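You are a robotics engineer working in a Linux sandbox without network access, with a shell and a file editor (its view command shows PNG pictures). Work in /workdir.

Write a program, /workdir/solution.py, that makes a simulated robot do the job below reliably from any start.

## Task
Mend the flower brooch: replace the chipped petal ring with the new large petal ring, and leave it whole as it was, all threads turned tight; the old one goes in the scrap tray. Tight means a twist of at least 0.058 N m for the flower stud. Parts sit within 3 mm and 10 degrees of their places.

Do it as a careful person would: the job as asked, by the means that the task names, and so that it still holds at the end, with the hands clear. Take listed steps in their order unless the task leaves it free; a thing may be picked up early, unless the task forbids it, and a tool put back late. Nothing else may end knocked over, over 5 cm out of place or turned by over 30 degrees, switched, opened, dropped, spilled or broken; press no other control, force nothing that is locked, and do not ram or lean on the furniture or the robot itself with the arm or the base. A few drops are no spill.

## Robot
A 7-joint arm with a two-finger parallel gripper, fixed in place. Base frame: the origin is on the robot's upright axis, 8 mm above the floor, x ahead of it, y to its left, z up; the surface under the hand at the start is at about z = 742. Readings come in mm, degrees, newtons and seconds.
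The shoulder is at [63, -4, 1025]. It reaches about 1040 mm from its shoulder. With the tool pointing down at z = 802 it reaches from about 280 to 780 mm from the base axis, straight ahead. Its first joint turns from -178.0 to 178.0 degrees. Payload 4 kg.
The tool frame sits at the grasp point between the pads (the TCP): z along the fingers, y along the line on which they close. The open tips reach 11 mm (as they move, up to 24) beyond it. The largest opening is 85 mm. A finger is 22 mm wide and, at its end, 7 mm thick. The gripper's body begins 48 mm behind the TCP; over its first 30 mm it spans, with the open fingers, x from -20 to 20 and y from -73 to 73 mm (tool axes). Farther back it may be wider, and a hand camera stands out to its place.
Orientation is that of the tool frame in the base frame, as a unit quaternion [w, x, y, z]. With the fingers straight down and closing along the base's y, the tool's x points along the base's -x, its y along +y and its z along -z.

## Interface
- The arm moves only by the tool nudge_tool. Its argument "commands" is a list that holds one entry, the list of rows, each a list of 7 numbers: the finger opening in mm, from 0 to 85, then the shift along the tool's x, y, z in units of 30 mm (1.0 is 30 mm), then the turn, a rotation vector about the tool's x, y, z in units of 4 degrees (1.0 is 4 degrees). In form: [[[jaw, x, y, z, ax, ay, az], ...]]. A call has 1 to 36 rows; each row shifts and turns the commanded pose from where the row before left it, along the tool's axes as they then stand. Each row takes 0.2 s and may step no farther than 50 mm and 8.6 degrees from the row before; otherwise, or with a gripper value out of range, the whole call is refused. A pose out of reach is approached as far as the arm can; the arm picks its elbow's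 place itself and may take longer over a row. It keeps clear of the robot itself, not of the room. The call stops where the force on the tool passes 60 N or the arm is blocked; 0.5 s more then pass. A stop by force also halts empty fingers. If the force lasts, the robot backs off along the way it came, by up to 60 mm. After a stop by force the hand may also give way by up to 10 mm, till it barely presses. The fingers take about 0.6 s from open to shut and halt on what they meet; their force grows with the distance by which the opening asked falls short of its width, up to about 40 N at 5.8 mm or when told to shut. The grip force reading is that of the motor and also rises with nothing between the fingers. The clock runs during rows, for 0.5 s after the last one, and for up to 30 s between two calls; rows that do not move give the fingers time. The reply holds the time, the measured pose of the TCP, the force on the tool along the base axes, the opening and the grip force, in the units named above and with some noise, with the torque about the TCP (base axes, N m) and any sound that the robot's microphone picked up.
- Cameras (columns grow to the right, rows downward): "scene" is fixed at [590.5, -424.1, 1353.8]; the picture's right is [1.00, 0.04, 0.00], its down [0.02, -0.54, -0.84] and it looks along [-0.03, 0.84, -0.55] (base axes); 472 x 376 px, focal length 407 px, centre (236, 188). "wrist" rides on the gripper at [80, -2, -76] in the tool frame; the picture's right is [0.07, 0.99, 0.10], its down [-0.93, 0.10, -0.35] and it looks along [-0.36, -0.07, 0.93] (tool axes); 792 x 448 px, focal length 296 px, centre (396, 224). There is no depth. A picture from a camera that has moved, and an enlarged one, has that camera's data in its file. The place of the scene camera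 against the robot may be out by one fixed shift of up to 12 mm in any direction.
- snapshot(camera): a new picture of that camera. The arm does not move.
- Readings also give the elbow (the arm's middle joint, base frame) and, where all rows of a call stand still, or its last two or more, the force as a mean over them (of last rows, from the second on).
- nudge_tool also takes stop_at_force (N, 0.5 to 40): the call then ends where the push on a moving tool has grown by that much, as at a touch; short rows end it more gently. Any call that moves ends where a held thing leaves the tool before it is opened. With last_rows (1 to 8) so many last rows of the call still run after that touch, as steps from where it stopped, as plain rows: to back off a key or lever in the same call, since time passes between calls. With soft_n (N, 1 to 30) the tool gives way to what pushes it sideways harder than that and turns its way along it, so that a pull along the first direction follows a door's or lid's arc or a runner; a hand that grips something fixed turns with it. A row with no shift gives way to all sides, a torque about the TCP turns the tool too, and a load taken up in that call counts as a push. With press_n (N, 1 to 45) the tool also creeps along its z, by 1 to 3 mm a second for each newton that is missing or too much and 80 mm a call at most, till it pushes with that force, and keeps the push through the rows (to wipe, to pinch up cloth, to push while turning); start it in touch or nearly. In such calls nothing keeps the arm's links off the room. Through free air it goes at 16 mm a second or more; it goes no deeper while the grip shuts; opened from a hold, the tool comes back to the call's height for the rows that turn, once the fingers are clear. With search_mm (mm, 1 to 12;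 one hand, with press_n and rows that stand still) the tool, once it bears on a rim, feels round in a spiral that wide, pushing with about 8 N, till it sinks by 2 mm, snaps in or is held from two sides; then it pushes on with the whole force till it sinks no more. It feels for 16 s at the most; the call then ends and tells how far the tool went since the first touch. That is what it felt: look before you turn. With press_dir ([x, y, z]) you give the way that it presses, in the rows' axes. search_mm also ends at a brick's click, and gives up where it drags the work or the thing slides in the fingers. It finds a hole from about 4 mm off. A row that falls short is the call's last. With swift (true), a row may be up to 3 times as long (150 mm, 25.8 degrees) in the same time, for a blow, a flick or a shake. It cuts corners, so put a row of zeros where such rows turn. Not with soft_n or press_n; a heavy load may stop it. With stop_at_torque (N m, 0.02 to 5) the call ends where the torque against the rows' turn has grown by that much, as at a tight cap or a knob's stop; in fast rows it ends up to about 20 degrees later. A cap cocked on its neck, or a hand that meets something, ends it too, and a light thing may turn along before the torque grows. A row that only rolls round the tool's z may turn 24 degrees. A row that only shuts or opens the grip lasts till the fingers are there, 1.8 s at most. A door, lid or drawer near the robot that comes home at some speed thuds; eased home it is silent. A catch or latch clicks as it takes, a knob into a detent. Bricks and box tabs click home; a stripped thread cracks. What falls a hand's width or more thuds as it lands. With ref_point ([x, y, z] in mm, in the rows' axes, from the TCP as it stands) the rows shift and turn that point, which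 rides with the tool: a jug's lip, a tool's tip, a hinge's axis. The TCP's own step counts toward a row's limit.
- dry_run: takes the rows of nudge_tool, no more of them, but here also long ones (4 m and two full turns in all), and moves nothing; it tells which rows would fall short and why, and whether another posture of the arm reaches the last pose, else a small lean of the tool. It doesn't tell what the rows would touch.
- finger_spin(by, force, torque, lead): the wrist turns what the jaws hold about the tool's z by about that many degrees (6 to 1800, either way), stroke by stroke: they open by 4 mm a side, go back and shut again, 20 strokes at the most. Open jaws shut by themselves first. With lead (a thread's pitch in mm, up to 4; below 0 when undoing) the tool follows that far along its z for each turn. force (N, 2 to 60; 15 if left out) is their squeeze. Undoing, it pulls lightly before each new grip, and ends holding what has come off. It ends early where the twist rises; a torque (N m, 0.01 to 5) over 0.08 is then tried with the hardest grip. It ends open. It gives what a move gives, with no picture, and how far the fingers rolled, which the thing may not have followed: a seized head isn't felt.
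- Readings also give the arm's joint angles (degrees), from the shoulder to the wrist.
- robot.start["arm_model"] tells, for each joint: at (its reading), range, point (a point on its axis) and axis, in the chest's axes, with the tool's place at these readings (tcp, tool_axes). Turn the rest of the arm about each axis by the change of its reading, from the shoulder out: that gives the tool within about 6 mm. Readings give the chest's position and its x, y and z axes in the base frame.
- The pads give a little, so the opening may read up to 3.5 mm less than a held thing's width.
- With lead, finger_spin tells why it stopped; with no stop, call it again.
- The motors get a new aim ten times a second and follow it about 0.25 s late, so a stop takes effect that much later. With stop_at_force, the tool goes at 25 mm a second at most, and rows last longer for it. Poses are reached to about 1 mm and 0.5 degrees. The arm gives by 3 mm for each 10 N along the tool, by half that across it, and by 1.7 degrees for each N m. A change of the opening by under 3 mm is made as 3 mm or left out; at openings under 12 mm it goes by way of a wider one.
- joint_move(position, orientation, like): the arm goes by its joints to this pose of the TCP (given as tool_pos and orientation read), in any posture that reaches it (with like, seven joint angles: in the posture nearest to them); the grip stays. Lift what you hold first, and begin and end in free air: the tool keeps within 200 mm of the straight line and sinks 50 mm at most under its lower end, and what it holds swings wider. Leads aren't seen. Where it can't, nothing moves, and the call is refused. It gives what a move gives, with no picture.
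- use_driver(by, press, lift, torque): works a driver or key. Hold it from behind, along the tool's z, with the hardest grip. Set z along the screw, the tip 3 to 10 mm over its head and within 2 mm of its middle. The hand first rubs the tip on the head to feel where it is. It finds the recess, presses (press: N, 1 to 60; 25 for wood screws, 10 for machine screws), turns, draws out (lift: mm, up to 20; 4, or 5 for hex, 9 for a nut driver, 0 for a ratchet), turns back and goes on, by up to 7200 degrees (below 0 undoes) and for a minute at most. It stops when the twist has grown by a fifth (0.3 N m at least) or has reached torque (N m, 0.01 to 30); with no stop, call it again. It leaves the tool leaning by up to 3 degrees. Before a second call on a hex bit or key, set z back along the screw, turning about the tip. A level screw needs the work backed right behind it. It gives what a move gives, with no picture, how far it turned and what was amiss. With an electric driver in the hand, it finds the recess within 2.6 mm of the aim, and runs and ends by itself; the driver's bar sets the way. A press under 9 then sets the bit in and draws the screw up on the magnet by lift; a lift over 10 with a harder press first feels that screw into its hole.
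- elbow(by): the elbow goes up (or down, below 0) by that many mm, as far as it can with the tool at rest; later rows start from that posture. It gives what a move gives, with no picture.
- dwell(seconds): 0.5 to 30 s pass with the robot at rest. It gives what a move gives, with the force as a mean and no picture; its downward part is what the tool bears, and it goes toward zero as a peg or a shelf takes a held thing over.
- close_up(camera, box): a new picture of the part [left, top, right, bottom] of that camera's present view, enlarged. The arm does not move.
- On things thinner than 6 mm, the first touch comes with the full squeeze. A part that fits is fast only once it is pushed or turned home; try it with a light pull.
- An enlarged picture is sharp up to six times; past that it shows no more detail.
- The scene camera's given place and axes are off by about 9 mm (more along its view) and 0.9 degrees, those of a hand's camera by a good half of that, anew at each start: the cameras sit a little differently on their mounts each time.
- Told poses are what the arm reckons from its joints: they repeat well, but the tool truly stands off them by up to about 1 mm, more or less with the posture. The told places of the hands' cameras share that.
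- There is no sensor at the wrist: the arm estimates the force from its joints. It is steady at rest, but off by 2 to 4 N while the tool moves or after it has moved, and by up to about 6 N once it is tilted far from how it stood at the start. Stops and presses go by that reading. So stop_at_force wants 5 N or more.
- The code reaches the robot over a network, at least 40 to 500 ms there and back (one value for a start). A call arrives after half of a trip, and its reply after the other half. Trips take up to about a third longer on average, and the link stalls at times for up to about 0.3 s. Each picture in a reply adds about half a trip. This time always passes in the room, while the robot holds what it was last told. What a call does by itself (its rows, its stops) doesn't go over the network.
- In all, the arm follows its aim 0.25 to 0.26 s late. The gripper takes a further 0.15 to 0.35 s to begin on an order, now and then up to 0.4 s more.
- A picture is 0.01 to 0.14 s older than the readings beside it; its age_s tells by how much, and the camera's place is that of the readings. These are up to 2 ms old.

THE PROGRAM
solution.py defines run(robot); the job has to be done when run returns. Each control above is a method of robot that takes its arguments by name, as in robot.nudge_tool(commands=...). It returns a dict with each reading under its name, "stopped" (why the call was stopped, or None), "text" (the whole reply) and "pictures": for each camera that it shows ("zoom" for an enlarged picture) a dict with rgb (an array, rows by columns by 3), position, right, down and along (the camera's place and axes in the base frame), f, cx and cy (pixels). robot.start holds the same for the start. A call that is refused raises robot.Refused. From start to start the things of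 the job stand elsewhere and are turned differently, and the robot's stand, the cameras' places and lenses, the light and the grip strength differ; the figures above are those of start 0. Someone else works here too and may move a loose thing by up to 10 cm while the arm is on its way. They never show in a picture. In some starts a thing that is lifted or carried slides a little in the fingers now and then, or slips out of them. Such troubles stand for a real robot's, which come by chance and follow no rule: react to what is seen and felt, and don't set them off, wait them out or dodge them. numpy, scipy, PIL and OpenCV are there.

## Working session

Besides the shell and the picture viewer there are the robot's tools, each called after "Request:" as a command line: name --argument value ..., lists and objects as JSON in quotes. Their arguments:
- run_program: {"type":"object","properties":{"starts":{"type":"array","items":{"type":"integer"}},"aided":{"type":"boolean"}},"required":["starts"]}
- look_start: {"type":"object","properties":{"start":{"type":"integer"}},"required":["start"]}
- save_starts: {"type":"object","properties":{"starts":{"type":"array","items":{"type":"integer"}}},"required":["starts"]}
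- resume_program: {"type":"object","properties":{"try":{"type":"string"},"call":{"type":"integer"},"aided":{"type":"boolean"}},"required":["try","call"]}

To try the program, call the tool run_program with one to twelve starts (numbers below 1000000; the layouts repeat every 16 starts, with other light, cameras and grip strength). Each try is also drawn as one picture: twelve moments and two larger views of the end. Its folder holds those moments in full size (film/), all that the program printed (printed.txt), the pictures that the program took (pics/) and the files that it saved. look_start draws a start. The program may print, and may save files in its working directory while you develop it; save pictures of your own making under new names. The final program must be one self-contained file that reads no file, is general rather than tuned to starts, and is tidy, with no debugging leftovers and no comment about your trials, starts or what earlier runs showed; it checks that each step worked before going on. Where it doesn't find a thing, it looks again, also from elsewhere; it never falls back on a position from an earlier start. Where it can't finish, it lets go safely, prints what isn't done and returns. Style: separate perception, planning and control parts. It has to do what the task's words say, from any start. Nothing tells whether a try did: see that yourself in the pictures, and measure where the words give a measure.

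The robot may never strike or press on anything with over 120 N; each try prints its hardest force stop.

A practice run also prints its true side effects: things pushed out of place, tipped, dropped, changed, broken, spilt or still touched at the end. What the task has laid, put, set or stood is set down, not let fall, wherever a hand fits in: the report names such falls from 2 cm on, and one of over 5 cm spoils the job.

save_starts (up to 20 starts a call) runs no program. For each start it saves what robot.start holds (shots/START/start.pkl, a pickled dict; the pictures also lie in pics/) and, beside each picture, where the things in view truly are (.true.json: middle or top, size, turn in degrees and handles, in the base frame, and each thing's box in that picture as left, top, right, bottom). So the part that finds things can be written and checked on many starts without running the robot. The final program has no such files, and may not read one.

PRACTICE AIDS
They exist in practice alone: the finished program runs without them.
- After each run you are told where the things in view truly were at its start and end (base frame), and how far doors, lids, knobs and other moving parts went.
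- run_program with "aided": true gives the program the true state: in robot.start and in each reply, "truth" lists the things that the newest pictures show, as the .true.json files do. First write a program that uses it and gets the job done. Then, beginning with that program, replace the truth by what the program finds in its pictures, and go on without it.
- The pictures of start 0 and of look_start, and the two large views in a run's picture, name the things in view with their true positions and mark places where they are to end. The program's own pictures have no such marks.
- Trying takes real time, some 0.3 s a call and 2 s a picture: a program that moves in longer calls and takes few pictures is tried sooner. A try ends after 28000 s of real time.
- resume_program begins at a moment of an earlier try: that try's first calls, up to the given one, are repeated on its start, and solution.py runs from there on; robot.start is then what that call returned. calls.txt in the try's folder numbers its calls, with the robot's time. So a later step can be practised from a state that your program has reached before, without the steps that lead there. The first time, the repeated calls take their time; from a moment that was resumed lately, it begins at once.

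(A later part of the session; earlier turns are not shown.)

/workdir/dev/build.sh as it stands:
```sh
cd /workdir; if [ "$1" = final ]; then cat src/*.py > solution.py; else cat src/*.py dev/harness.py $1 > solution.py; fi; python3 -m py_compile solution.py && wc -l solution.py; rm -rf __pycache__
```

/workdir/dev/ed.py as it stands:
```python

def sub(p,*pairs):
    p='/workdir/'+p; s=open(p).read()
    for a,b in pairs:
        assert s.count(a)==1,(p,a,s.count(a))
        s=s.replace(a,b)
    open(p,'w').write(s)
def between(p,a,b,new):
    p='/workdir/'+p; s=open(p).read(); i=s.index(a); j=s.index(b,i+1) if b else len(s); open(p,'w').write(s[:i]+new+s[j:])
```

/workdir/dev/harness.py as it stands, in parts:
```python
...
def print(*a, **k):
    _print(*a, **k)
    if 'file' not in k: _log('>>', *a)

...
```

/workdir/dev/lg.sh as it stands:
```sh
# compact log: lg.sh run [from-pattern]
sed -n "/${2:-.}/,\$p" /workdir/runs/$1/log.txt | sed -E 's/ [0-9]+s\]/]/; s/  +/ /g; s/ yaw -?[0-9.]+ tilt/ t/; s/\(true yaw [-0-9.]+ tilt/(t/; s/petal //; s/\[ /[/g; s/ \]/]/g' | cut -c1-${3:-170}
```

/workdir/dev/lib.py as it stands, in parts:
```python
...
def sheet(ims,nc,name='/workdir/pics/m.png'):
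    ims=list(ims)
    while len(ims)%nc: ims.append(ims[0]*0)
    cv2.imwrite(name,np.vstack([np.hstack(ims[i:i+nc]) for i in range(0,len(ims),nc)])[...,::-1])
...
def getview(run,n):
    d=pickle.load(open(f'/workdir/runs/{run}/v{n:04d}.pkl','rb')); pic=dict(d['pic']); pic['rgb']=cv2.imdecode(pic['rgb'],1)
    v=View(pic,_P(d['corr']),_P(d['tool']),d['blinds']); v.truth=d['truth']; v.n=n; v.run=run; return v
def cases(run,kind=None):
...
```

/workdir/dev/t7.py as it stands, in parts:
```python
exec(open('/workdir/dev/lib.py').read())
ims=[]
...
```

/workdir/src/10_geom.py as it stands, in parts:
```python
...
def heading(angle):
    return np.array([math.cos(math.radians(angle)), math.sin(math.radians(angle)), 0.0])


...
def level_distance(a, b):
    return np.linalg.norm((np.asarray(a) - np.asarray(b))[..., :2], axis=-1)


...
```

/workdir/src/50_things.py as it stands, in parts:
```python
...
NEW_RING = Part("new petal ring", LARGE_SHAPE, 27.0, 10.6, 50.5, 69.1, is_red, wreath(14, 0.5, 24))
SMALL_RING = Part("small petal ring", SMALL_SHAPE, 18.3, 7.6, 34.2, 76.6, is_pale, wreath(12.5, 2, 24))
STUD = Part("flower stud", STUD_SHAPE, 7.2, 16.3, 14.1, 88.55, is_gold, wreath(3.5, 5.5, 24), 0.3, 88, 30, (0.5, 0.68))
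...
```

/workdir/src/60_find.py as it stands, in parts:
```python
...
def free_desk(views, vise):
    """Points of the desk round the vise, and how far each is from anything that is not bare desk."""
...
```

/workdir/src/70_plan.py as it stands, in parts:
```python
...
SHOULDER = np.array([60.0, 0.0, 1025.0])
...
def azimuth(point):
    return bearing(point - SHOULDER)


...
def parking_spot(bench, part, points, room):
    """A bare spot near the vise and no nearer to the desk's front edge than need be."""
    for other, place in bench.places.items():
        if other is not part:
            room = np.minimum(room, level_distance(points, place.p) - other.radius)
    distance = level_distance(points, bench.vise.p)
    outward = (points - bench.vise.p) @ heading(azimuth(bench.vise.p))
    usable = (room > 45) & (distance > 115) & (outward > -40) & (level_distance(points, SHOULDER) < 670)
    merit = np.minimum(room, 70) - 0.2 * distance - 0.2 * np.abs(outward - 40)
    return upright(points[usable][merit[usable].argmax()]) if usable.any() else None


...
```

```bash
cd /workdir && cat src/60_find.py; cat dev/lib.py
```

```text
# --------------------------------------------------------------------------- perception: finding things

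def in_reach(point):
    return 230 < math.hypot(*point[:2]) < 860


def share(view, points, colour):
    """The share of these points that the view shows in this colour."""
    return float(np.mean(colour(view.colours(view.project(points))) & view.sees(points)))


def blue_discs(view, desk):
    """Places on the desk that look like the foot of the vise."""
    plane = Map(view, view.on_level(view.centre, desk + 12), 600, 4)
    radii = np.hypot(*np.mgrid[-80:81:4, -80:81:4])
    inside, outside = (radii > 28) & (radii < 48), (radii > 60) & (radii < 80)
    blue = (is_blue(plane.lab) & plane.seen).astype(np.float32)
    scores = cv2.filter2D(blue, -1, inside / inside.sum() - outside / outside.sum())
    return [at_height(plane.points[cell], desk) for score, cell in peaks(scores, 6, 20) if score > 0.35]


def find_blossom(view, near):
    """The small ring under its stud, near this point."""
    poses = [upright(near + dz * UP, yaw) for dz in (-12, -6, 0, 6, 12, 18) for yaw in np.arange(0, PETAL, 5)]
    score, pose = search(view, Model(SMALL_SHAPE, 1.0, STUD_COVER), poses, 35)[0]
    return pose if score > 0.45 and share(view, pose.apply(SMALL_RING.skin), is_pale) > 0.5 else None


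def camera_correction(numbers):
    return upright([0, 0, 0]).nudged(numbers)


CAMERA_SPREADS = np.array([5, 5, 5, 0.5, 0.5, 0.5])


def calibrate_roughly(views, blossoms):
    """How the wrist camera sits off its told place (six numbers), and where the blossom is."""
    pixels = [view.project(blossom.p) for view, blossom in zip(views, blossoms)]

    def misfit(numbers):
        correction, point = camera_correction(numbers), numbers[6:]
        errors = [view.project(point, view.told @ correction) - pixel for view, pixel in zip(views, pixels)]
        weights = [[1 / (0.4 * view.pixels_per_mm(blossoms[0].p))] for view in views]
        return np.r_[np.ravel(np.multiply(errors, weights)), numbers[:6] / CAMERA_SPREADS,
                     (point[2] - ROUGH_DESK - SMALL_RING.seat) / 15]

    return np.split(least_squares(misfit, np.r_[np.zeros(6), blossoms[-1].p]).x, [6])


def calibrate(views, blossoms):
    """From views of the whole brooch: the wrist camera's correction and the bench."""
    camera, middle = calibrate_roughly(views, blossoms)
    blossom, model = upright(middle, blossoms[-1].yaw), Model(SMALL_SHAPE, 1.0, STUD_COVER)

    def place(numbers, i):
        pose = blossom.shifted(numbers[6:9]).rolled(numbers[9])
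        return views[i].told @ camera_correction(numbers), pose, 1 + numbers[10] / 100

    numbers = adjust([(view, model) for view in views], place, [*CAMERA_SPREADS, 3, 3, 3, 5, 3],
                     (2, 1.5, 1, 1, 0.7, 0.7, 0.5), np.r_[camera, np.zeros(5)])
    _, blossom, model.size = place(numbers, 0)
    if min(agreement(view, model, blossom) for view in views) < 0.45:
        raise Setback("the views of the brooch disagree")
    vise = blossom.shifted(-SMALL_RING.seat * model.size * UP)
    vise = max((vise.rolled(a) for a in PETALS), key=lambda pose: sum(leafiness(v, pose) for v in views))
    bench = Bench(model.size, vise)
    bench.places = {part: bench.seat(part) for part in (OLD_RING, SMALL_RING, STUD)}
    return camera_correction(numbers), bench


def leafiness(view, vise):
    tips = [radius * heading(leaf + a) + 60 * UP for leaf in LEAVES for a in (-7, 0, 7) for radius in (29, 33)]
    return share(view, vise.apply(tips), is_green)


def find_vise(view, bench, radius):
    """The vise, within `radius` of where it was."""
    _, pose = search(view, Model(VISE_SHAPE[:1], bench.size), [bench.vise], radius, 1.0)[0]
    turns = sorted(np.arange(-180, 180, 4), key=abs)
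    pose = max((pose.rolled(a) for a in turns), key=lambda turned: round(2 * leafiness(view, turned), 1))
    covered = bench.on_post(OLD_RING) or bench.on_post(NEW_RING)
    model = Model(VISE_SHAPE, bench.size, BLOSSOM_COVER if covered else ())
    pose = fit([view], model, pose, [3, 3, 0.01, 0.01, 0.01, 8])
    blue = share(view, pose.apply(wreath(42, 12, 24)), is_blue)
    return pose if agreement(view, model, pose) > 0.5 and blue > 0.25 else None


def still_there(view, bench):
    """Whether the foot of the vise shows where it was."""
    return agreement(view, Model(VISE_SHAPE[:1], bench.size, (*VISE_SHAPE[1:], *BLOSSOM_COVER)), bench.vise) > 0.3


def find_box(view, bench, sides, near, radius):
    """A grey, rectangular thing on the desk: the tray or the holder."""
    model = Model([Frame(*sides)], bench.size)
    poses = [upright(at_height(near, bench.desk), yaw) for yaw in np.arange(0, 90 if sides[0] == sides[1] else 180, 3)]
    for score, pose in search(view, model, poses, radius, 2.0, 3):
        if score > 0.58 and in_reach(pose.p) and share(view, pose.apply(wreath(0.35 * sides[1], 11, 24)), is_pale) > 0.5:
            return fit([view], model, pose, [2, 2, 0.01, 0.01, 0.01, 2], 1.2)
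    return None


def attitudes(part, tilts):
    """Orientations of a part that is tipped by these angles in any direction."""
    yaws = [0] if part is STUD else np.arange(0, PETAL, 5)
    return [turn(tilt * heading(way)) @ turn(yaw * UP) for tilt in tilts for yaw in yaws
            for way in np.linspace(0, 360, 1 + round(23 * math.sin(math.radians(tilt))), endpoint=False)]


def looks_like(view, part, pose):
    return share(view, pose.apply(part.skin), part.colour) > 0.6


def could_lie(bench, part, pose):
    """Whether there is room for a part at this pose, and something to bear it."""
    height = pose.p[2] - bench.desk
    if any(np.linalg.norm(pose.p - place.p) < 4 for other, place in bench.places.items() if other is not part):
        return False
    if level_distance(pose.p, bench.vise.p) < 10:
        return (STUD.seat - 4 if part is STUD else 60) < height / bench.size < 105
    return in_reach(pose.p) and -4 < height < (100 if level_distance(pose.p, bench.vise.p) < 50 else 45)


def is_other_part(view, bench, part, pose):
    """Whether what shows at this pose is another part, such as a ring's hub in place of the stud."""
    if pose.p[2] > bench.desk + 55:
        return part in (OLD_RING, NEW_RING) and bench.on_post(OLD_RING if part is NEW_RING else NEW_RING)
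    others = np.reshape([place.p for other, place in bench.places.items() if other is not part], (-1, 3))
    if np.any(np.linalg.norm(view.project(others) - view.project(pose.p), axis=1) < 12 * view.pixels_per_mm(pose.p)):
        return True
    rings = (NEW_RING, SMALL_RING) if part is STUD else ()
    return any(search(view, bench.model(ring), [Pose(pose.p, R) for R in attitudes(ring, (0, 180))], 7)[0][0] > 0.45
               for ring in rings)


def spot_part(view, bench, part, near, radius):
    """Rough poses at which a part may be, as (score, pose) with the likeliest first."""
    turns = attitudes(part, (0, part.upset))
    poses = [Pose(at_height(near, bench.desk + part.height / 2 + dz), R) for dz in (0, HOLDER_SIZE[2]) for R in turns]
    hits = search(view, bench.model(part), poses, radius, 0.6 if radius < 80 or part is STUD else 1.0, 6)
    if level_distance(near, bench.vise.p) < radius:
        poses = [Pose(bench.seat(part).p + dz * UP, R) for dz in (-8, 0, 8) for R in turns]
        hits += search(view, bench.model(part), poses, 36)
    return [(score, pose) for score, pose in best_first(hits) if score > 0.42 and could_lie(bench, part, pose)
            and looks_like(view, part, pose) and not is_other_part(view, bench, part, pose)]


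def meeting_point(views, points):
    """Where the lines of sight through these points meet, or the nearest place to the points."""
    normal, pull = 0, 0
    for view, point in zip(views, points):
        ray = unit(point - view.camera.p)
        across = np.eye(3) - 0.995 * np.outer(ray, ray)
        normal, pull = normal + across, pull + across @ point
    return np.linalg.solve(normal, pull)


def likeness(view, bench, part, pose):
    """How well a view shows a part at about this pose. The stud is nearly round, so its inner detail counts too."""
    model = bench.model(part)
    pose = fit([view], model, pose, [0.15, 0.15, 0.15, 0.5, 0.5, 0.5], part.grain)
    score = agreement(view, model, pose) * looks_like(view, part, pose)
    if part is STUD and score > 0:
        score *= 0.5 + 0.65 * coverage(view, Model([*STUD_SHAPE, *STUD_BEADS], bench.size), pose)
    return score


def rival_attitudes(part):
    """Groups of orientations to try, the likeliest first."""
    if part is STUD:
        return np.array_split(attitudes(part, range(0, 181, 15)), 24)
    return [attitudes(part, tilts) for tilts in ((0, 14), (180, 166), (28,), (90,), (45, 150))]


def measure_part(views, bench, part, guess):
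    """The pose of a part that lies near the guess; of a ring's like turns, the one nearest to it."""
    model, best_score, best = bench.model(part), 0.0, None
    like_guess = [guess.R @ R for R in attitudes(part, (0,))]
    trials = [(like_guess, 6, 0.03), *((turns, 6, 0.07) for turns in rival_attitudes(part))]
    for turns, play, handicap in [(like_guess, 0.1, 0), *trials] if part is STUD else trials:
        poses = [Pose(guess.p + dz * UP, R) for dz in (0, -5, 5) for R in turns]
        hits = [search(view, model, poses, 14, part.grain)[0][1] for view in views]
        pose = Pose(meeting_point(views, [hit.p for hit in hits]), hits[-1].R)
        pose = fit(views, model, pose, [3, 3, 3, play, play, play], part.grain)
        scores = [likeness(view, bench, part, pose) for view in views]
        score = (min(scores) + scores[-1]) / 2 - handicap
        if score > best_score and min(scores) > 0.45:
            best_score, best = score, pose
        if best_score > part.doubt[1]:
            break
    if best_score < part.doubt[0]:
        return None
    roll = (guess.inverse() @ best).yaw
    return best.rolled(-roll if part is STUD else wrap(roll, PETAL) - roll)


def measure_at_rest(views, bench, part, guess):
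    """Like measure_part, for a part that is not held. Of a stud on the post only the height is in doubt."""
    if part is not STUD or not bench.at_post(guess):
        return measure_part(views, bench, part, guess)
    starts = [bench.seat(STUD).shifted(dz * UP) for dz in np.arange(-3, 7, 1.5)]
    poses = [fit(views, bench.model(STUD), start, [0.1, 0.1, 3, 0.01, 0.01, 0.01], STUD.grain) for start in starts]
    score, pose = best_first([(np.mean([likeness(view, bench, STUD, p) for view in views]), p) for p in poses])[0]
    return pose if score > 0.48 else None


def measure_covered_ring(views, bench, ring):
    """The pose of a ring in the whole brooch, where the parts over it hide its middle."""
    model = Model(ring.shape, bench.size, STUD_COVER if ring is SMALL_RING else SMALL_RING_COVER)
    poses = [bench.places[ring].rolled(roll) for roll in np.arange(-21, 24, 3)]
    pose = fit(views, model, search(views[0], model, poses, 3)[0][1], [1, 1, 1, 2, 2, 4])
    return pose if min(agreement(view, model, pose) for view in views) > 0.4 else None


def bare_desk(plane, vise):
    """Which cells of a map show plain wood like that round the vise."""
    distance = level_distance(plane.points, vise.p)
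    around = plane.seen & (distance > 60) & (distance < 140)
    if not around.any():
        return around
    wood = np.median(plane.lab[around], axis=0)
    gx, gy = gradients(plane.lab)
    bare = tinted(hue(wood), 16, 0.45 * chroma(wood))(plane.lab) & (np.sum(gx * gx + gy * gy, -1) < 16) & plane.seen
    _, labels, stats, _ = cv2.connectedComponentsWithStats((~bare).astype(np.uint8))
    return bare | (stats[labels, cv2.CC_STAT_AREA] * plane.step ** 2 < 100)


def free_desk(views, vise):
    """Points of the desk round the vise, and how far each is from anything that is not bare desk."""
    planes = [Map(view, vise.p, 280, 2) for view in views]
    bare = np.any([bare_desk(plane, vise) for plane in planes], axis=0)
    room = cv2.distanceTransform(bare.astype(np.uint8), cv2.DIST_L2, 5) * planes[0].step
    return planes[0].points.reshape(-1, 3), room.ravel()


import sys,glob,pickle,json,time
from PIL import Image
exec(''.join(open(f).read() for f in sorted(glob.glob('/workdir/src/*.py'))))
np.set_printoptions(precision=2,suppress=True,linewidth=200)
def load(f,corr=None):
    d=pickle.load(open(f,'rb')); v=View(d['pic'],corr,Pose(d['p'],d['R']),hand_boxes(d['w'])); v.truth=d['truth']; v.name=f; return v
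def overlay(v,items,size=400,margin=1.4):
    uv=np.vstack([v.project(p.apply(m.contour(v,p)[0])) for m,p in items]); c=(uv.max(0)+uv.min(0))/2; k=size/margin/np.ptp(uv,axis=0).max()
    A=np.array([[k,0,size/2-k*c[0]],[0,k,size/2-k*c[1]]]); im=cv2.warpAffine(v.rgb,A,(size,size),flags=cv2.INTER_CUBIC)
    for u in uv: cv2.circle(im,tuple(np.round((A@[*u,1])*16).astype(int)),20,(0,255,255),-1,cv2.LINE_AA,4)
    return im
def sheet(ims,nc,name='/workdir/pics/m.png'):
    ims=list(ims)
    while len(ims)%nc: ims.append(ims[0]*0)
    cv2.imwrite(name,np.vstack([np.hstack(ims[i:i+nc]) for i in range(0,len(ims),nc)])[...,::-1])
PN={p.name:p for p in PARTS}
def _P(x): return None if x is None else Pose(*x)
def getview(run,n):
    d=pickle.load(open(f'/workdir/runs/{run}/v{n:04d}.pkl','rb')); pic=dict(d['pic']); pic['rgb']=cv2.imdecode(pic['rgb'],1)
    v=View(pic,_P(d['corr']),_P(d['tool']),d['blinds']); v.truth=d['truth']; v.n=n; v.run=run; return v
def cases(run,kind=None):
    with open(f'/workdir/runs/{run}/cases.pkl','rb') as f:
        while True:
            try: d=pickle.load(f)
            except EOFError: return
            if kind and d['kind']!=kind: continue
            d['bench']=Bench(d['size'],_P(d['vise']),_P(d['tray']),_P(d['holder']),{PN[k]:_P(v) for k,v in d['places'].items()})
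            for k in('guess','result'):
                if k in d: d[k]=_P(d[k])
            if 'part' in d: d['part']=PN[d['part']]
            d['run']=run
            yield d
def runs(pat): return sorted(p.split('/')[-2] for p in glob.glob(f'/workdir/runs/{pat}/cases.pkl'))
def crop(v,p,mm,px=160,tag=''):
    u=v.project(np.array(p,float)); k=px/(v.pixels_per_mm(np.array(p,float))*mm)
    im=cv2.warpAffine(v.rgb,np.array([[k,0,px/2-k*u[0]],[0,k,px/2-k*u[1]]]),(px,px),flags=cv2.INTER_CUBIC); cv2.putText(im,tag,(2,11),0,.4,(0,255,255)); return im
```

View /workdir/runs/016_start15/film.png

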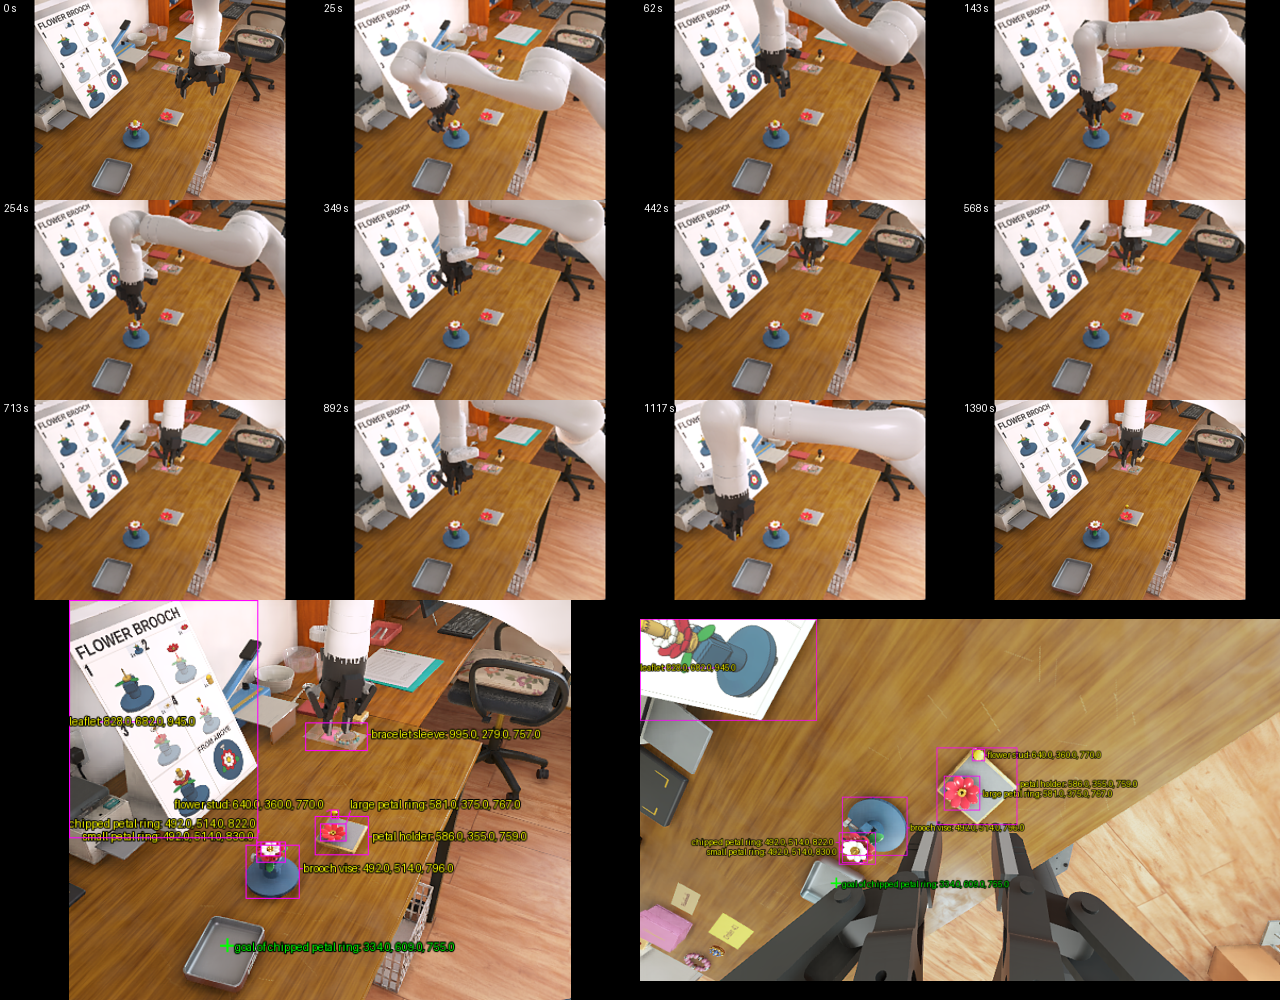

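```bash
cd /workdir && cat > dev/t14.py <<'E'
exec(open('/workdir/dev/lib.py').read())
ims=[]
for run in sum((runs(a) for a in sys.argv[1:]),[]):
    cs=list(cases(run,'free'))
    if not cs: continue
    c=cs[0]; b=c['bench']
    pts,room=free_desk([getview(run,n) for n in c['views']],b.vise)
    n=int(round(len(room)**.5)); im=np.dstack([np.clip(room*3,0,255).reshape(n,n)]*3).astype(np.uint8)
    r=level_distance(pts,SHOULDER).reshape(n,n); im[abs(r-670)<1]=(255,0,0)
    out=((pts-b.vise.p)@heading(azimuth(b.vise.p))).reshape(n,n); im[abs(out+40)<1]=(0,0,255)
    im[(room.reshape(n,n)==0)]=(60,30,0)
    s=[]
    for part in (STUD,SMALL_RING,NEW_RING):
        q=parking_spot(b,part,pts,room)
        if q:
            k=np.argmin(level_distance(pts,q.p)); cv2.circle(im,(int(k%n),int(k//n)),int(part.radius/2),(0,255,0)); b.places[part]=q; s.append((round(room[k]),round(out.ravel()[k]),round(r.ravel()[k]),round(level_distance(q.p,b.vise.p))))
        else: s.append(None)
    print(run,len(c['views']),round(level_distance(b.vise.p,SHOULDER)),s)
    cv2.putText(im,run,(2,11),0,.4,(0,255,255)); ims.append(im)
sheet(ims,4)
E
python3 dev/t14.py '016*' '010*' '013_start8' '013_start9'
```

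```text
016_start12 5 469 [(70, 40, 523, 126), (70, 104, 577, 127), (71, -29, 457, 127)]
016_start13 2 645 [(61, 13, 668, 119), None, None]
016_start14 2 643 [(70, 14, 669, 129), (70, 14, 669, 129), (46, -36, 617, 116)]
016_start15 2 672 [None, None, None]
016_start16 2 597 [(70, 39, 647, 124), (88, 40, 666, 199), (61, -39, 568, 115)]
016_start17 2 514 [(70, 78, 600, 127), (70, 112, 629, 126), (69, -38, 490, 125)]
010_start0 2 596 [(71, 40, 647, 126), (85, 39, 665, 201), (59, -40, 567, 117)]
010_start1 2 513 [(70, 75, 597, 127), (70, 111, 628, 126), (70, -37, 491, 123)]
010_start2 5 640 [(70, 18, 669, 127), (77, -2, 668, 201), (62, -39, 610, 116)]
010_start3 2 522 [(70, 78, 608, 125), (70, 126, 649, 129), (70, 2, 567, 218)]
010_start5 7 581 [(71, 41, 633, 126), (72, -36, 558, 126), (70, -37, 558, 127)]
010_start6 2 629 [(70, -28, 613, 123), (47, 30, 668, 115), (50, 18, 668, 170)]
010_start7 2 594 [(70, 44, 649, 130), (60, 67, 668, 117), (62, 46, 668, 197)]
010_start8 2 487 [(70, 106, 599, 134), (70, 129, 616, 134), (52, 112, 599, 115)]
013_start8 2 487 [(70, 107, 599, 133), (70, 129, 616, 134), (54, 114, 601, 117)]
```

View /workdir/pics/m.png

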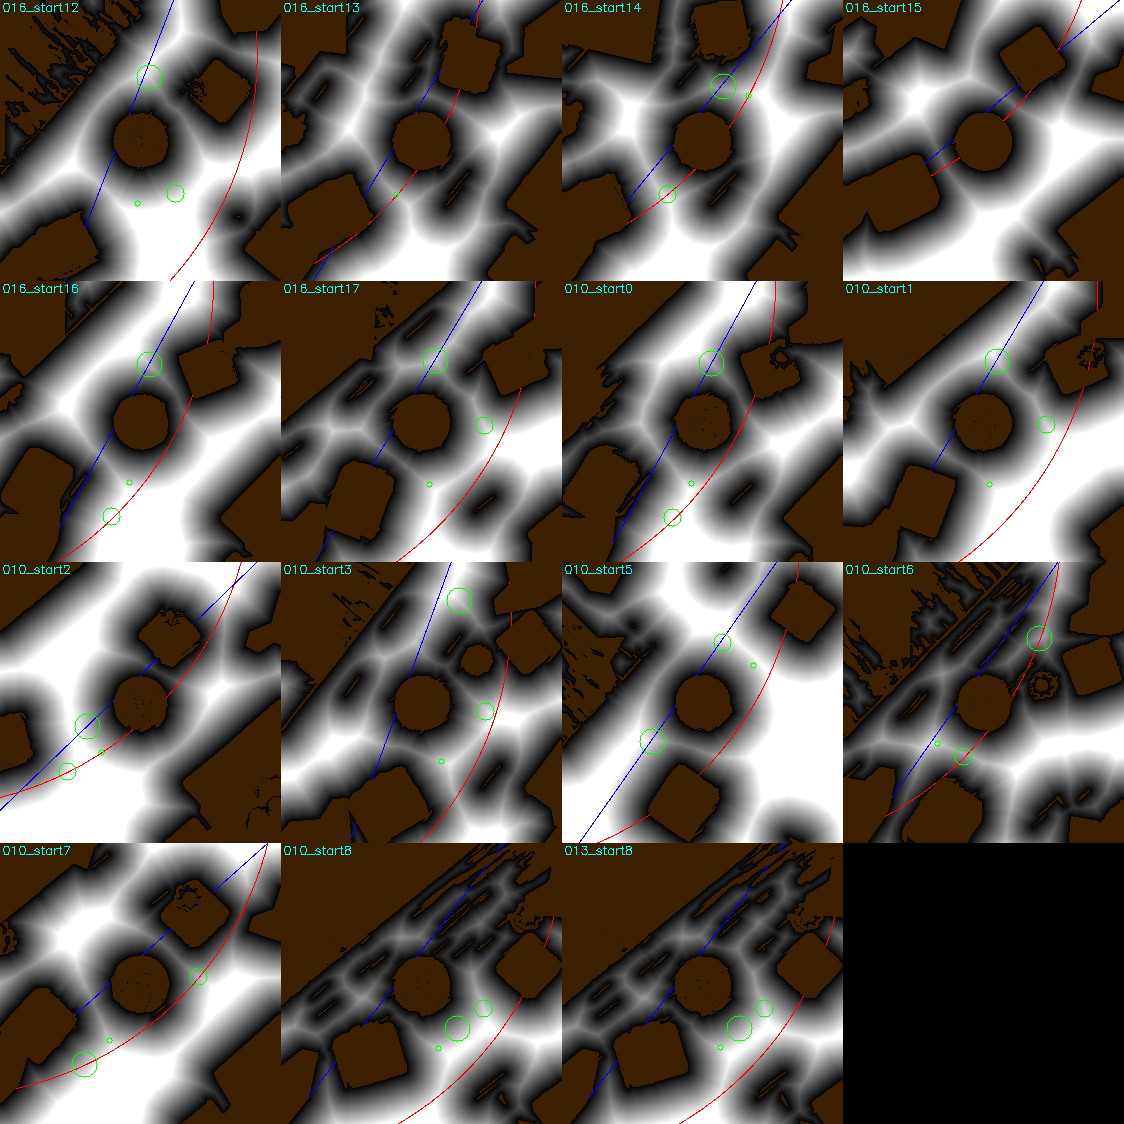

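```bash
cd /workdir && cat > /tmp/e.py <<'E'
exec(open('/workdir/dev/ed.py').read())
sub('src/60_find.py',("""    _, labels, stats, _ = cv2.connectedComponentsWithStats((~bare).astype(np.uint8))
    return bare | (stats[labels, cv2.CC_STAT_AREA] * plane.step ** 2 < 100)
""","""    _, labels = cv2.connectedComponents((~bare).astype(np.uint8))
    thick = cv2.distanceTransform((~bare).astype(np.uint8), cv2.DIST_L2, 5) * plane.step > 6
    return ~np.isin(labels, labels[thick])
"""),('"""Which cells of a map show plain wood like that round the vise."""','"""Which cells of a map show wood like that round the vise, thin streaks of grain included."""'))
sub('src/70_plan.py',("""    distance = level_distance(points, bench.vise.p)
    outward = (points - bench.vise.p) @ heading(azimuth(bench.vise.p))
    usable = (room > 45) & (distance > 115) & (outward > -40) & (level_distance(points, SHOULDER) < 670)
    merit = np.minimum(room, 70) - 0.2 * distance - 0.2 * np.abs(outward - 40)
""","""    distance, reach = level_distance(points, bench.vise.p), level_distance(points, SHOULDER)
    outward = (points - bench.vise.p) @ heading(azimuth(bench.vise.p))
    usable = (room > part.radius + 20) & (distance > 115) & (reach < 685) & ((outward > -40) | (reach > 540))
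    merit = np.minimum(room, 70) - 0.2 * distance - 0.15 * np.abs(outward - 40)
"""))
E
python3 /tmp/e.py; python3 dev/t14.py '016*' '010*' '013_start8' '013_start9' '013_start10' '013_start11'; sh dev/lg.sh 016_start14 MOUNT 150 | tail -42
```

```text
016_start12 5 469 [(70, 40, 523, 126), (70, 104, 577, 127), (70, -21, 465, 129)]
016_start13 2 645 [(65, 28, 684, 124), (70, -93, 559, 129), (68, -107, 542, 126)]
016_start14 2 643 [(70, 30, 684, 128), (70, 30, 684, 129), (64, -51, 602, 123)]
016_start15 2 672 [(70, -108, 567, 124), (70, -106, 569, 126), (60, -115, 556, 115)]
016_start16 2 597 [(70, 39, 647, 124), (70, -52, 556, 124), (103, 40, 666, 199)]
016_start17 2 514 [(70, 78, 600, 127), (70, 112, 629, 126), (69, -38, 490, 125)]
010_start0 2 596 [(71, 40, 647, 126), (70, -57, 551, 126), (85, 39, 665, 201)]
010_start1 2 513 [(70, 75, 597, 127), (70, 111, 628, 126), (70, -37, 491, 123)]
010_start2 5 640 [(71, 33, 684, 128), (70, -43, 608, 124), (92, 13, 683, 200)]
010_start3 2 522 [(70, 78, 608, 125), (70, -25, 512, 123), (70, 126, 649, 129)]
010_start5 7 581 [(71, 41, 633, 126), (72, -36, 558, 126), (70, -38, 556, 126)]
010_start6 2 629 [(70, -17, 624, 126), (70, -28, 613, 123), (51, 48, 685, 116)]
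010_start7 2 594 [(70, 44, 649, 130), (71, 81, 682, 128), (70, 55, 679, 207)]
010_start8 2 487 [(69, 12, 514, 126), (70, 106, 599, 134), (70, 129, 616, 134)]
013_start8 2 487 [(70, 12, 514, 126), (70, 107, 599, 133), (70, 129, 616, 134)]
[180] still 180 0.98
[181] meas small [181] [558.8 405.9 857.8] t 0.4 [0.82] HELD [-0.7 -0.2 21.5] tilt 0.6 w 34.3 ERR [-1.2 -0.1 -0.2] yaw 0.0 (t 0)
[185] feel 5 -> 13.0 calls 2 F [0.8, 0.5, 1.6]
[185] >> Trying again: the small ring did not go on the post.
[185] RECOVER
[187] MOUNT
[192] still 192 0.98
[193] meas small [193] [558.8 407.1 860.7] t 13.5 [0.83] HELD [-0.4 -0.5 18.1] tilt 13.8 w 33.7 ERR [-1.2 0.1 -0.3] yaw -1.6 (t 14)
[198] feel 5 -> 3.4 calls 3 F [0.6, 0.7, 2.7]
[201] meas small [201] [558. 406.6 824.3] t 0.2 [0.89] ERR [-1. -0.4 0.3] yaw 0.2 (t 0)
[204] meas flower [204] [649.3 317.9 754.6] t 0.4 [0.89] ERR [-0.7 -0.1 -0.4] yaw -5.7 (t 0)
[207] meas flower [204, 207] [649.7 317.7 756.] t 0.4 [0.89, 0.84] ERR [-0.3 -0.3 1.] yaw -5.7 (t 0)
[210] TAKE_UP flower stud
[213] meas flower [213] [649.9 318.7 787.1] t 0.4 [0.71] HELD [-0.7 0. 18.6] tilt 0.6 w 14.5 ERR [-0.1 0.7 0.1] yaw -5.7 (t 0)
[213] MOUNT
[219] still 219 0.99
[220] meas flower [220] [558. 407.1 861.7] t 0.1 [0.61] HELD [-0.7 -0.1 18.] tilt 0.6 w 14.5 ERR [-0. -0.9 -0.3] yaw -6.9 (t 0)
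[223] feel 5 -> -0.9 calls 1 F [1.1, 1.4, 2.5]
[224] spin {'by': 200, 'lead': 0.7, 'force': 15, 'torque': 0.11} 200.0 2 None 21.9 []
[227] onpost [227] [0.1 0.1 3.5] [0.86] ERR [-0.3 0. 0.2] yaw 2.4 (true t 0)
[229] onpost [227, 229] [0.2 0.1 3.6] [0.86, 0.71] ERR [-0.3 0. 0.3] yaw 2.4 (true t 0)
[229] TIGHTEN
[234] spin {'by': 1800, 'lead': 0.7, 'force': 15, 'torque': 0.11} 990.0 6 None 22.4 []
[238] onpost [238] [0.1 0.1 1.4] [0.85] ERR [-0.2 0.2 0.1] yaw -4.6 (true t 0)
[240] onpost [238, 240] [0.1 0.1 1.9] [0.85, 0.73] ERR [-0.2 0.2 0.6] yaw -4.6 (true t 0)
[240] TIGHTEN
[245] spin {'by': 1800, 'lead': 0.7, 'force': 15, 'torque': 0.11} 990.0 6 None 23.1 []
[249] onpost [249] [0.1 0.1 0.1] [0.84] ERR [-0.3 -0. 0.7] yaw -12.5 (true t 0)
[251] onpost [249, 251] [0.1 0. 0.5] [0.84, 0.68] ERR [-0.3 -0.1 1.2] yaw -12.5 (true t 0)
[251] TIGHTEN
[258] spin {'by': 1800, 'lead': 0.7, 'force': 15, 'torque': 0.11} 12.0 2 the twist at the wrist rose to the torque asked for 21.9 []
[262] onpost [262] [0.1 0.1 -0.] [0.84] ERR [-0.4 0.1 0.7] yaw 3.5 (true t 0)
[264] onpost [262, 264] [0.1 0.1 -0.3] [0.84, 0.69] ERR [-0.4 0.1 0.4] yaw 3.5 (true t 0)
[264] INSPECT
[266] box scrap tray 266 [344.1 539.6 747.] t 0.0 ERR [-1.9 0.6 -11.] yaw -0.3 (t 0)
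[268] meas chipped [268] [344.2 538.6 756.2] t 1.2 [0.83] ERR [-0.8 -0.4 0.2] yaw -0.5 (t 0)
[271] meas chipped [268, 271] [344.3 538.6 757.] t 0.9 [0.84, 0.87] ERR [-0.7 -0.4 1.] yaw -0.5 (t 0)
[276] covered new ring [274, 276] [0.2 -0.4 -0.3 0.6 0.4] [0.87, 0.88] ERR [-0.4 -0.4 0.7] yaw 0.1 (true t 0)
[276] covered small ring [274, 276] [0.5 -0.3 -0.1 0.4 0.5] [0.95, 0.94] ERR [-0.1 -0.3 0.4] yaw -0.1 (true t 0)
[276] >> The brooch is mended and the chipped ring is in the scrap tray.
[276] LEAVE
[277] END real 917 cpu 85 {'dwell': 3.1, 'snapshot': 5.4, 'nudge_tool': 354.0, 'joint_move': 4.1, 'close_up': 47.7, 'finger_spin': 406.3}
```

View /workdir/pics/m.png

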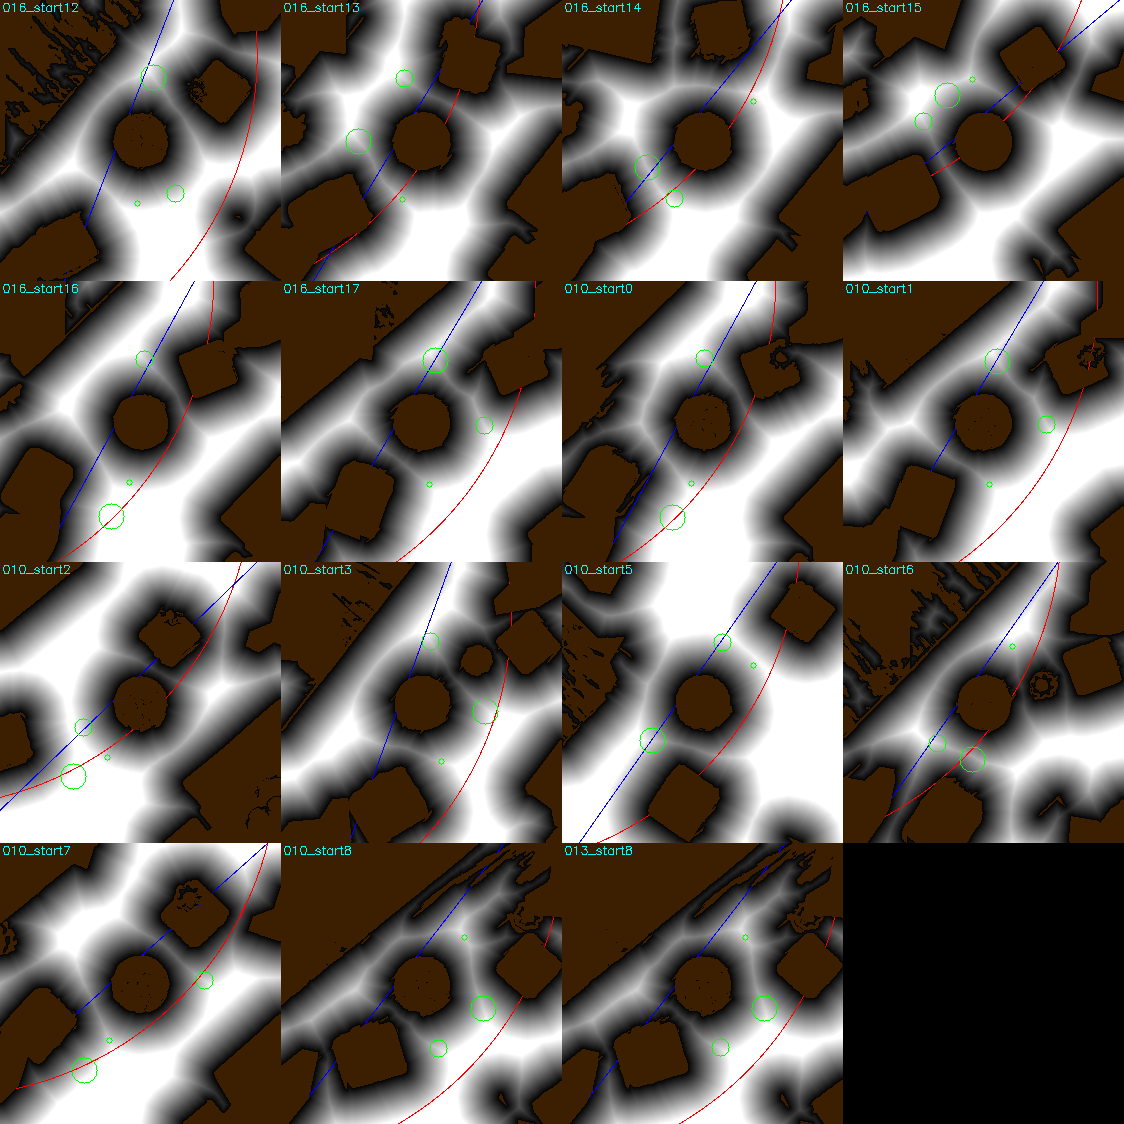

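```bash
cd /workdir && cat dev/tr.py; python3 dev/tr.py 016_start14 176 200; for r in 12 13 16 17; do echo == $r; sh dev/lg.sh 016_start$r . 130 | grep -E 'feel|vise|still|covered|cal|END|!' ; done
```

```text
import sys,re,ast
d,a,b=sys.argv[1],int(sys.argv[2]),int(sys.argv[3]); every=int(sys.argv[4]) if len(sys.argv)>4 else 1
k=0
for l in open(f'/workdir/runs/{d}/trace.txt'):
    m=re.match(r'(\d+) (\w+) (\{.*?\}) (\[.*\]) (\[.*\])$',l.strip())
    if not m: continue
    n=int(m[1])
    if not a<=n<=b or m[2] in('close_up','snapshot'): continue
    k+=1
    if k%every: continue
    try: r=ast.literal_eval(m[4])
    except Exception: print(l[:200]); continue
    kw=ast.literal_eval(m[3])
    print(n,m[2][:5],kw.get('commands',''),'F' if 'stop_at_force' in kw else '',r[1],r[2],r[4],[round(x) for x in r[6]],(r[7] or '')[:60])
176 nudge (26, 30.633535249269222)  [545.6, 455.5, 886.9] [-0.3, 0.1, 0.7] 34.3 [47, 58, 12, 43, -11, 80, -114] 
178 nudge (14, 30.633535249269222)  [559.7, 406.8, 887.2] [-0.2, 0.3, 1.3] 34.3 [37, 54, -7, 50, 6, 76, -19] 
179 nudge (2, 30.633535249269222)  [559.4, 406.1, 879.3] [1.2, 0.9, 2.1] 34.3 [37, 54, -7, 51, 6, 75, -19] 
182 nudge (2, 30.633535249269222)  [559.0, 406.8, 872.8] [0.4, 0.6, 1.2] 34.3 [37, 54, -7, 52, 6, 74, -18] 
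183 nudge (3, 30.633535249269222)  [558.4, 406.7, 863.9] [0.4, 0.4, 1.3] 34.3 [36, 55, -7, 54, 6, 72, -18] 
184 nudge (23, 30.633535249269222) F [558.2, 407.0, 859.0] [0.7, 0.6, 1.8] 34.3 [36, 55, -7, 54, 6, 71, -18] stopped in row 9: the force on the tool changed by as much a
185 nudge (18, 30.633535249269222) F [558.3, 407.0, 859.1] [0.8, 0.5, 1.6] 34.3 [36, 55, -7, 54, 6, 71, -18] stopped in row 5: the force on the tool changed by as much a
186 dwell   [558.3, 407.0, 859.2] [1.0, 0.5, 1.3] 34.3 [36, 55, -7, 54, 6, 71, -18] 
187 nudge (3, 30.633535249269222)  [558.5, 406.7, 887.1] [-0.8, -1.1, 0.3] 34.3 [36, 54, -7, 52, 6, 75, -18] 
188 nudge (14, 30.633535249269222)  [546.0, 456.0, 886.8] [0.7, -0.4, 1.8] 34.3 [47, 58, 13, 42, -11, 81, -114] 
190 nudge (14, 30.633535249269222)  [559.4, 406.6, 887.0] [-0.1, 1.1, 2.2] 34.3 [37, 54, -6, 50, 6, 76, -18] 
191 nudge (2, 30.633535249269222)  [559.1, 406.8, 878.8] [0.6, 0.6, 1.6] 33.7 [37, 54, -6, 52, 6, 74, -18] 
194 nudge (6, 30.633535249269222)  [556.4, 410.3, 869.2] [1.2, -0.2, 0.7] 33.7 [46, 59, 0, 45, 13, 81, -24] 
195 nudge (3, 30.633535249269222)  [556.6, 410.0, 859.1] [2.2, 0.5, 0.9] 33.7 [46, 59, 0, 46, 13, 80, -25] 
196 nudge (23, 30.633535249269222) F [556.5, 410.1, 851.3] [-0.6, 1.3, 0.6] 33.7 [46, 60, 0, 46, 13, 79, -25] stopped in row 11: the force on the tool changed by as much 
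197 nudge (14, 30.633535249269222) F [556.7, 410.2, 845.8] [-0.3, 0.3, 2.2] 33.2 [46, 60, 0, 47, 13, 78, -25] stopped in row 10: the force on the tool changed by as much 
198 nudge (9, 30.633535249269222) F [556.6, 410.3, 845.7] [0.6, 0.7, 2.7] 33.2 [46, 60, 0, 47, 13, 78, -25] stopped in row 6: the force on the tool changed by as much a
199 nudge (2, 47.63353524926922)  [556.5, 410.3, 845.6] [0.5, 1.2, 2.0] 47.9 [46, 60, 0, 47, 13, 78, -25] 
200 nudge (5, 47.63353524926922)  [553.5, 415.6, 872.1] [1.5, -0.3, 1.0] 47.9 [46, 59, 0, 44, 13, 82, -24] 
== 12
[22] cal [0.2 0. 1.5] size 1.000 [496.7 169.9 750.6] t 0.0 ERR [-0.3 -0.1 0.1] yaw 0.3 (t 0)
[57] spin {'by': -1800, 'lead': -0.7, 'force': 25} -660.0 4 it has come off its thread and is still held 14.1 []
[67] feel 6 -> 0.5 calls 1 F [-0.7, -0.5, 1.4]
[89] feel 6 -> -0.5 calls 1 F [0.4, 0.2, 2.0]
[115] feel 6 -> 0.3 calls 1 F [-0.9, -0.1, 1.6]
[140] still 140 0.98
[144] feel 5 -> 0.1 calls 1 F [-0.9, 1.3, 2.3]
[165] still 165 0.92
[169] feel 5 -> -0.6 calls 1 F [-1.4, 1.2, 1.9]
[191] still 191 0.9
[196] feel 5 -> -0.4 calls 1 F [-1.6, 0.9, 1.3]
[240] covered new ring [238, 240] [-0.3 -0.1 0.6 -0.1 0.7] [0.92, 0.86] ERR [-0.4 -0.2 0.3] yaw 0.2 (true t 0)
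[240] covered small ring [238, 240] [-0.2 -0.8 0.6 -0.3 1.] [0.95, 0.95] ERR [-0.3 -0.8 0.8] yaw -0.0 (true t 0)
[241] END real 679 cpu 52 {'dwell': 0.6, 'snapshot': 6.4, 'nudge_tool': 260.9, 'joint_move': 3.8, 'close_up': 29.5, 'finger_spin':
== 13
[22] cal [-6.6 -2.7 -2.5] size 1.023 [611.9 333.2 752.9] t 0.0 ERR [-0.1 0.2 -0.6] yaw -0.3 (t 0)
[62] spin {'by': -1800, 'lead': -0.7, 'force': 25} -450.0 3 it has come off its thread and is still held 14.4 []
[72] feel 6 -> 0.7 calls 1 F [-1.2, -1.0, 0.1]
[110] feel 6 -> -0.1 calls 1 F [-0.8, 0.2, 1.0]
[135] feel 6 -> -0.2 calls 1 F [-1.3, 0.3, 1.8]
[157] still 157 0.99
[162] feel 5 -> 0.2 calls 1 F [-1.7, 1.8, 1.9]
[185] still 185 0.98
[190] feel 5 -> -0.1 calls 1 F [-2.4, -0.1, 1.2]
[212] still 212 0.98
[216] feel 5 -> -0.0 calls 1 F [-0.3, -0.4, -2.3]
[220] vise 220 [0.8 0.1 0. -0.] ERR [0.8 -0.6 -45.1] yaw -0.4 (true t 0)
[268] covered new ring [266, 268] [-0.9 -0.1 0.1 0.5 0.3] [0.89, 0.88] ERR [0.2 -0.3 -0.3] yaw -0.1 (true t 0)
[268] covered small ring [266, 268] [-0.6 -0.2 -0. 0.4 0.4] [0.94, 0.94] ERR [0.4 -0.5 0.3] yaw -0.1 (true t 0)
[269] END real 844 cpu 58 {'dwell': 0.6, 'snapshot': 8.8, 'nudge_tool': 326.6, 'joint_move': 3.9, 'close_up': 31.1, 'finger_spin':
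== 16
[22] cal [1.4 -1. -9.5] size 0.979 [583.6 286. 742.6] t 0.0 ERR [0.6 1. 0.1] yaw 0.1 (t 0)
[65] spin {'by': -1800, 'lead': -0.7, 'force': 25} -820.0 5 it has come off its thread and is still held 14.0 []
[75] feel 6 -> -0.1 calls 1 F [1.1, 0.3, 3.4]
[97] feel 6 -> -0.7 calls 1 F [2.3, 0.0, 0.7]
[124] feel 6 -> -0.9 calls 1 F [1.3, 1.0, 1.7]
[148] still 148 0.98
[152] feel 5 -> -0.4 calls 1 F [0.8, 1.2, 2.5]
[176] still 176 0.95
[181] feel 5 -> -0.7 calls 1 F [0.1, 0.6, 1.8]
[204] still 204 0.97
[209] feel 5 -> -0.3 calls 1 F [2.0, 0.9, 1.1]
[214] vise 214 [1. 0.1 0. 0.] ERR [-0.2 0. -42.4] yaw -0.1 (true t 0)
[266] covered new ring [264, 266] [0.1 0.1 -0.7 -0.3 0.8] [0.89, 0.86] ERR [0. 0.2 -0.5] yaw 0.3 (true t 0)
[266] covered small ring [264, 266] [0.2 -0.2 -0.9 2.7 1.4] [0.95, 0.94] ERR [0.2 0.8 -0.3] yaw 0.3 (true t 0)
[267] END real 823 cpu 40 {'dwell': 0.6, 'snapshot': 4.3, 'nudge_tool': 279.3, 'joint_move': 3.6, 'close_up': 28.4, 'finger_spin':
== 17
[22] cal [-1.6 0.2 2.2] size 1.015 [501.3 263. 758.1] t 0.0 ERR [0.3 -0. 0.3] yaw 0.4 (t 0)
[60] spin {'by': -1800, 'lead': -0.7, 'force': 25} -650.0 4 it has come off its thread and is still held 14.4 []
[70] feel 6 -> 0.1 calls 1 F [1.1, -1.1, -0.2]
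[92] feel 6 -> 0.3 calls 1 F [1.9, 0.3, 0.2]
[117] feel 6 -> 0.3 calls 1 F [2.1, -1.2, 0.3]
[141] still 141 0.98
[147] feel 5 -> 0.0 calls 1 F [1.8, -0.3, -0.3]
[168] still 168 0.91
[176] feel 5 -> -0.2 calls 2 F [1.7, 0.3, 0.7]
[197] still 197 0.92
[202] feel 5 -> 0.1 calls 1 F [2.1, -0.9, -0.1]
[253] covered new ring [251, 253] [0.1 -0.6 -0. -0.2 0.1] [0.9, 0.89] ERR [0.3 0.3 0.2] yaw 0.3 (true t 0)
[253] covered small ring [251, 253] [0.1 -0.6 -0.1 -0.5 0.4] [0.96, 0.95] ERR [0.3 0.4 -0.3] yaw -0.1 (true t 0)
[254] END real 799 cpu 42 {'dwell': 0.6, 'snapshot': 5.2, 'nudge_tool': 293.2, 'joint_move': 3.9, 'close_up': 36.1, 'finger_spin':
```

```bash
cd /workdir && sh dev/build.sh
```

```text
1711 solution.py
```

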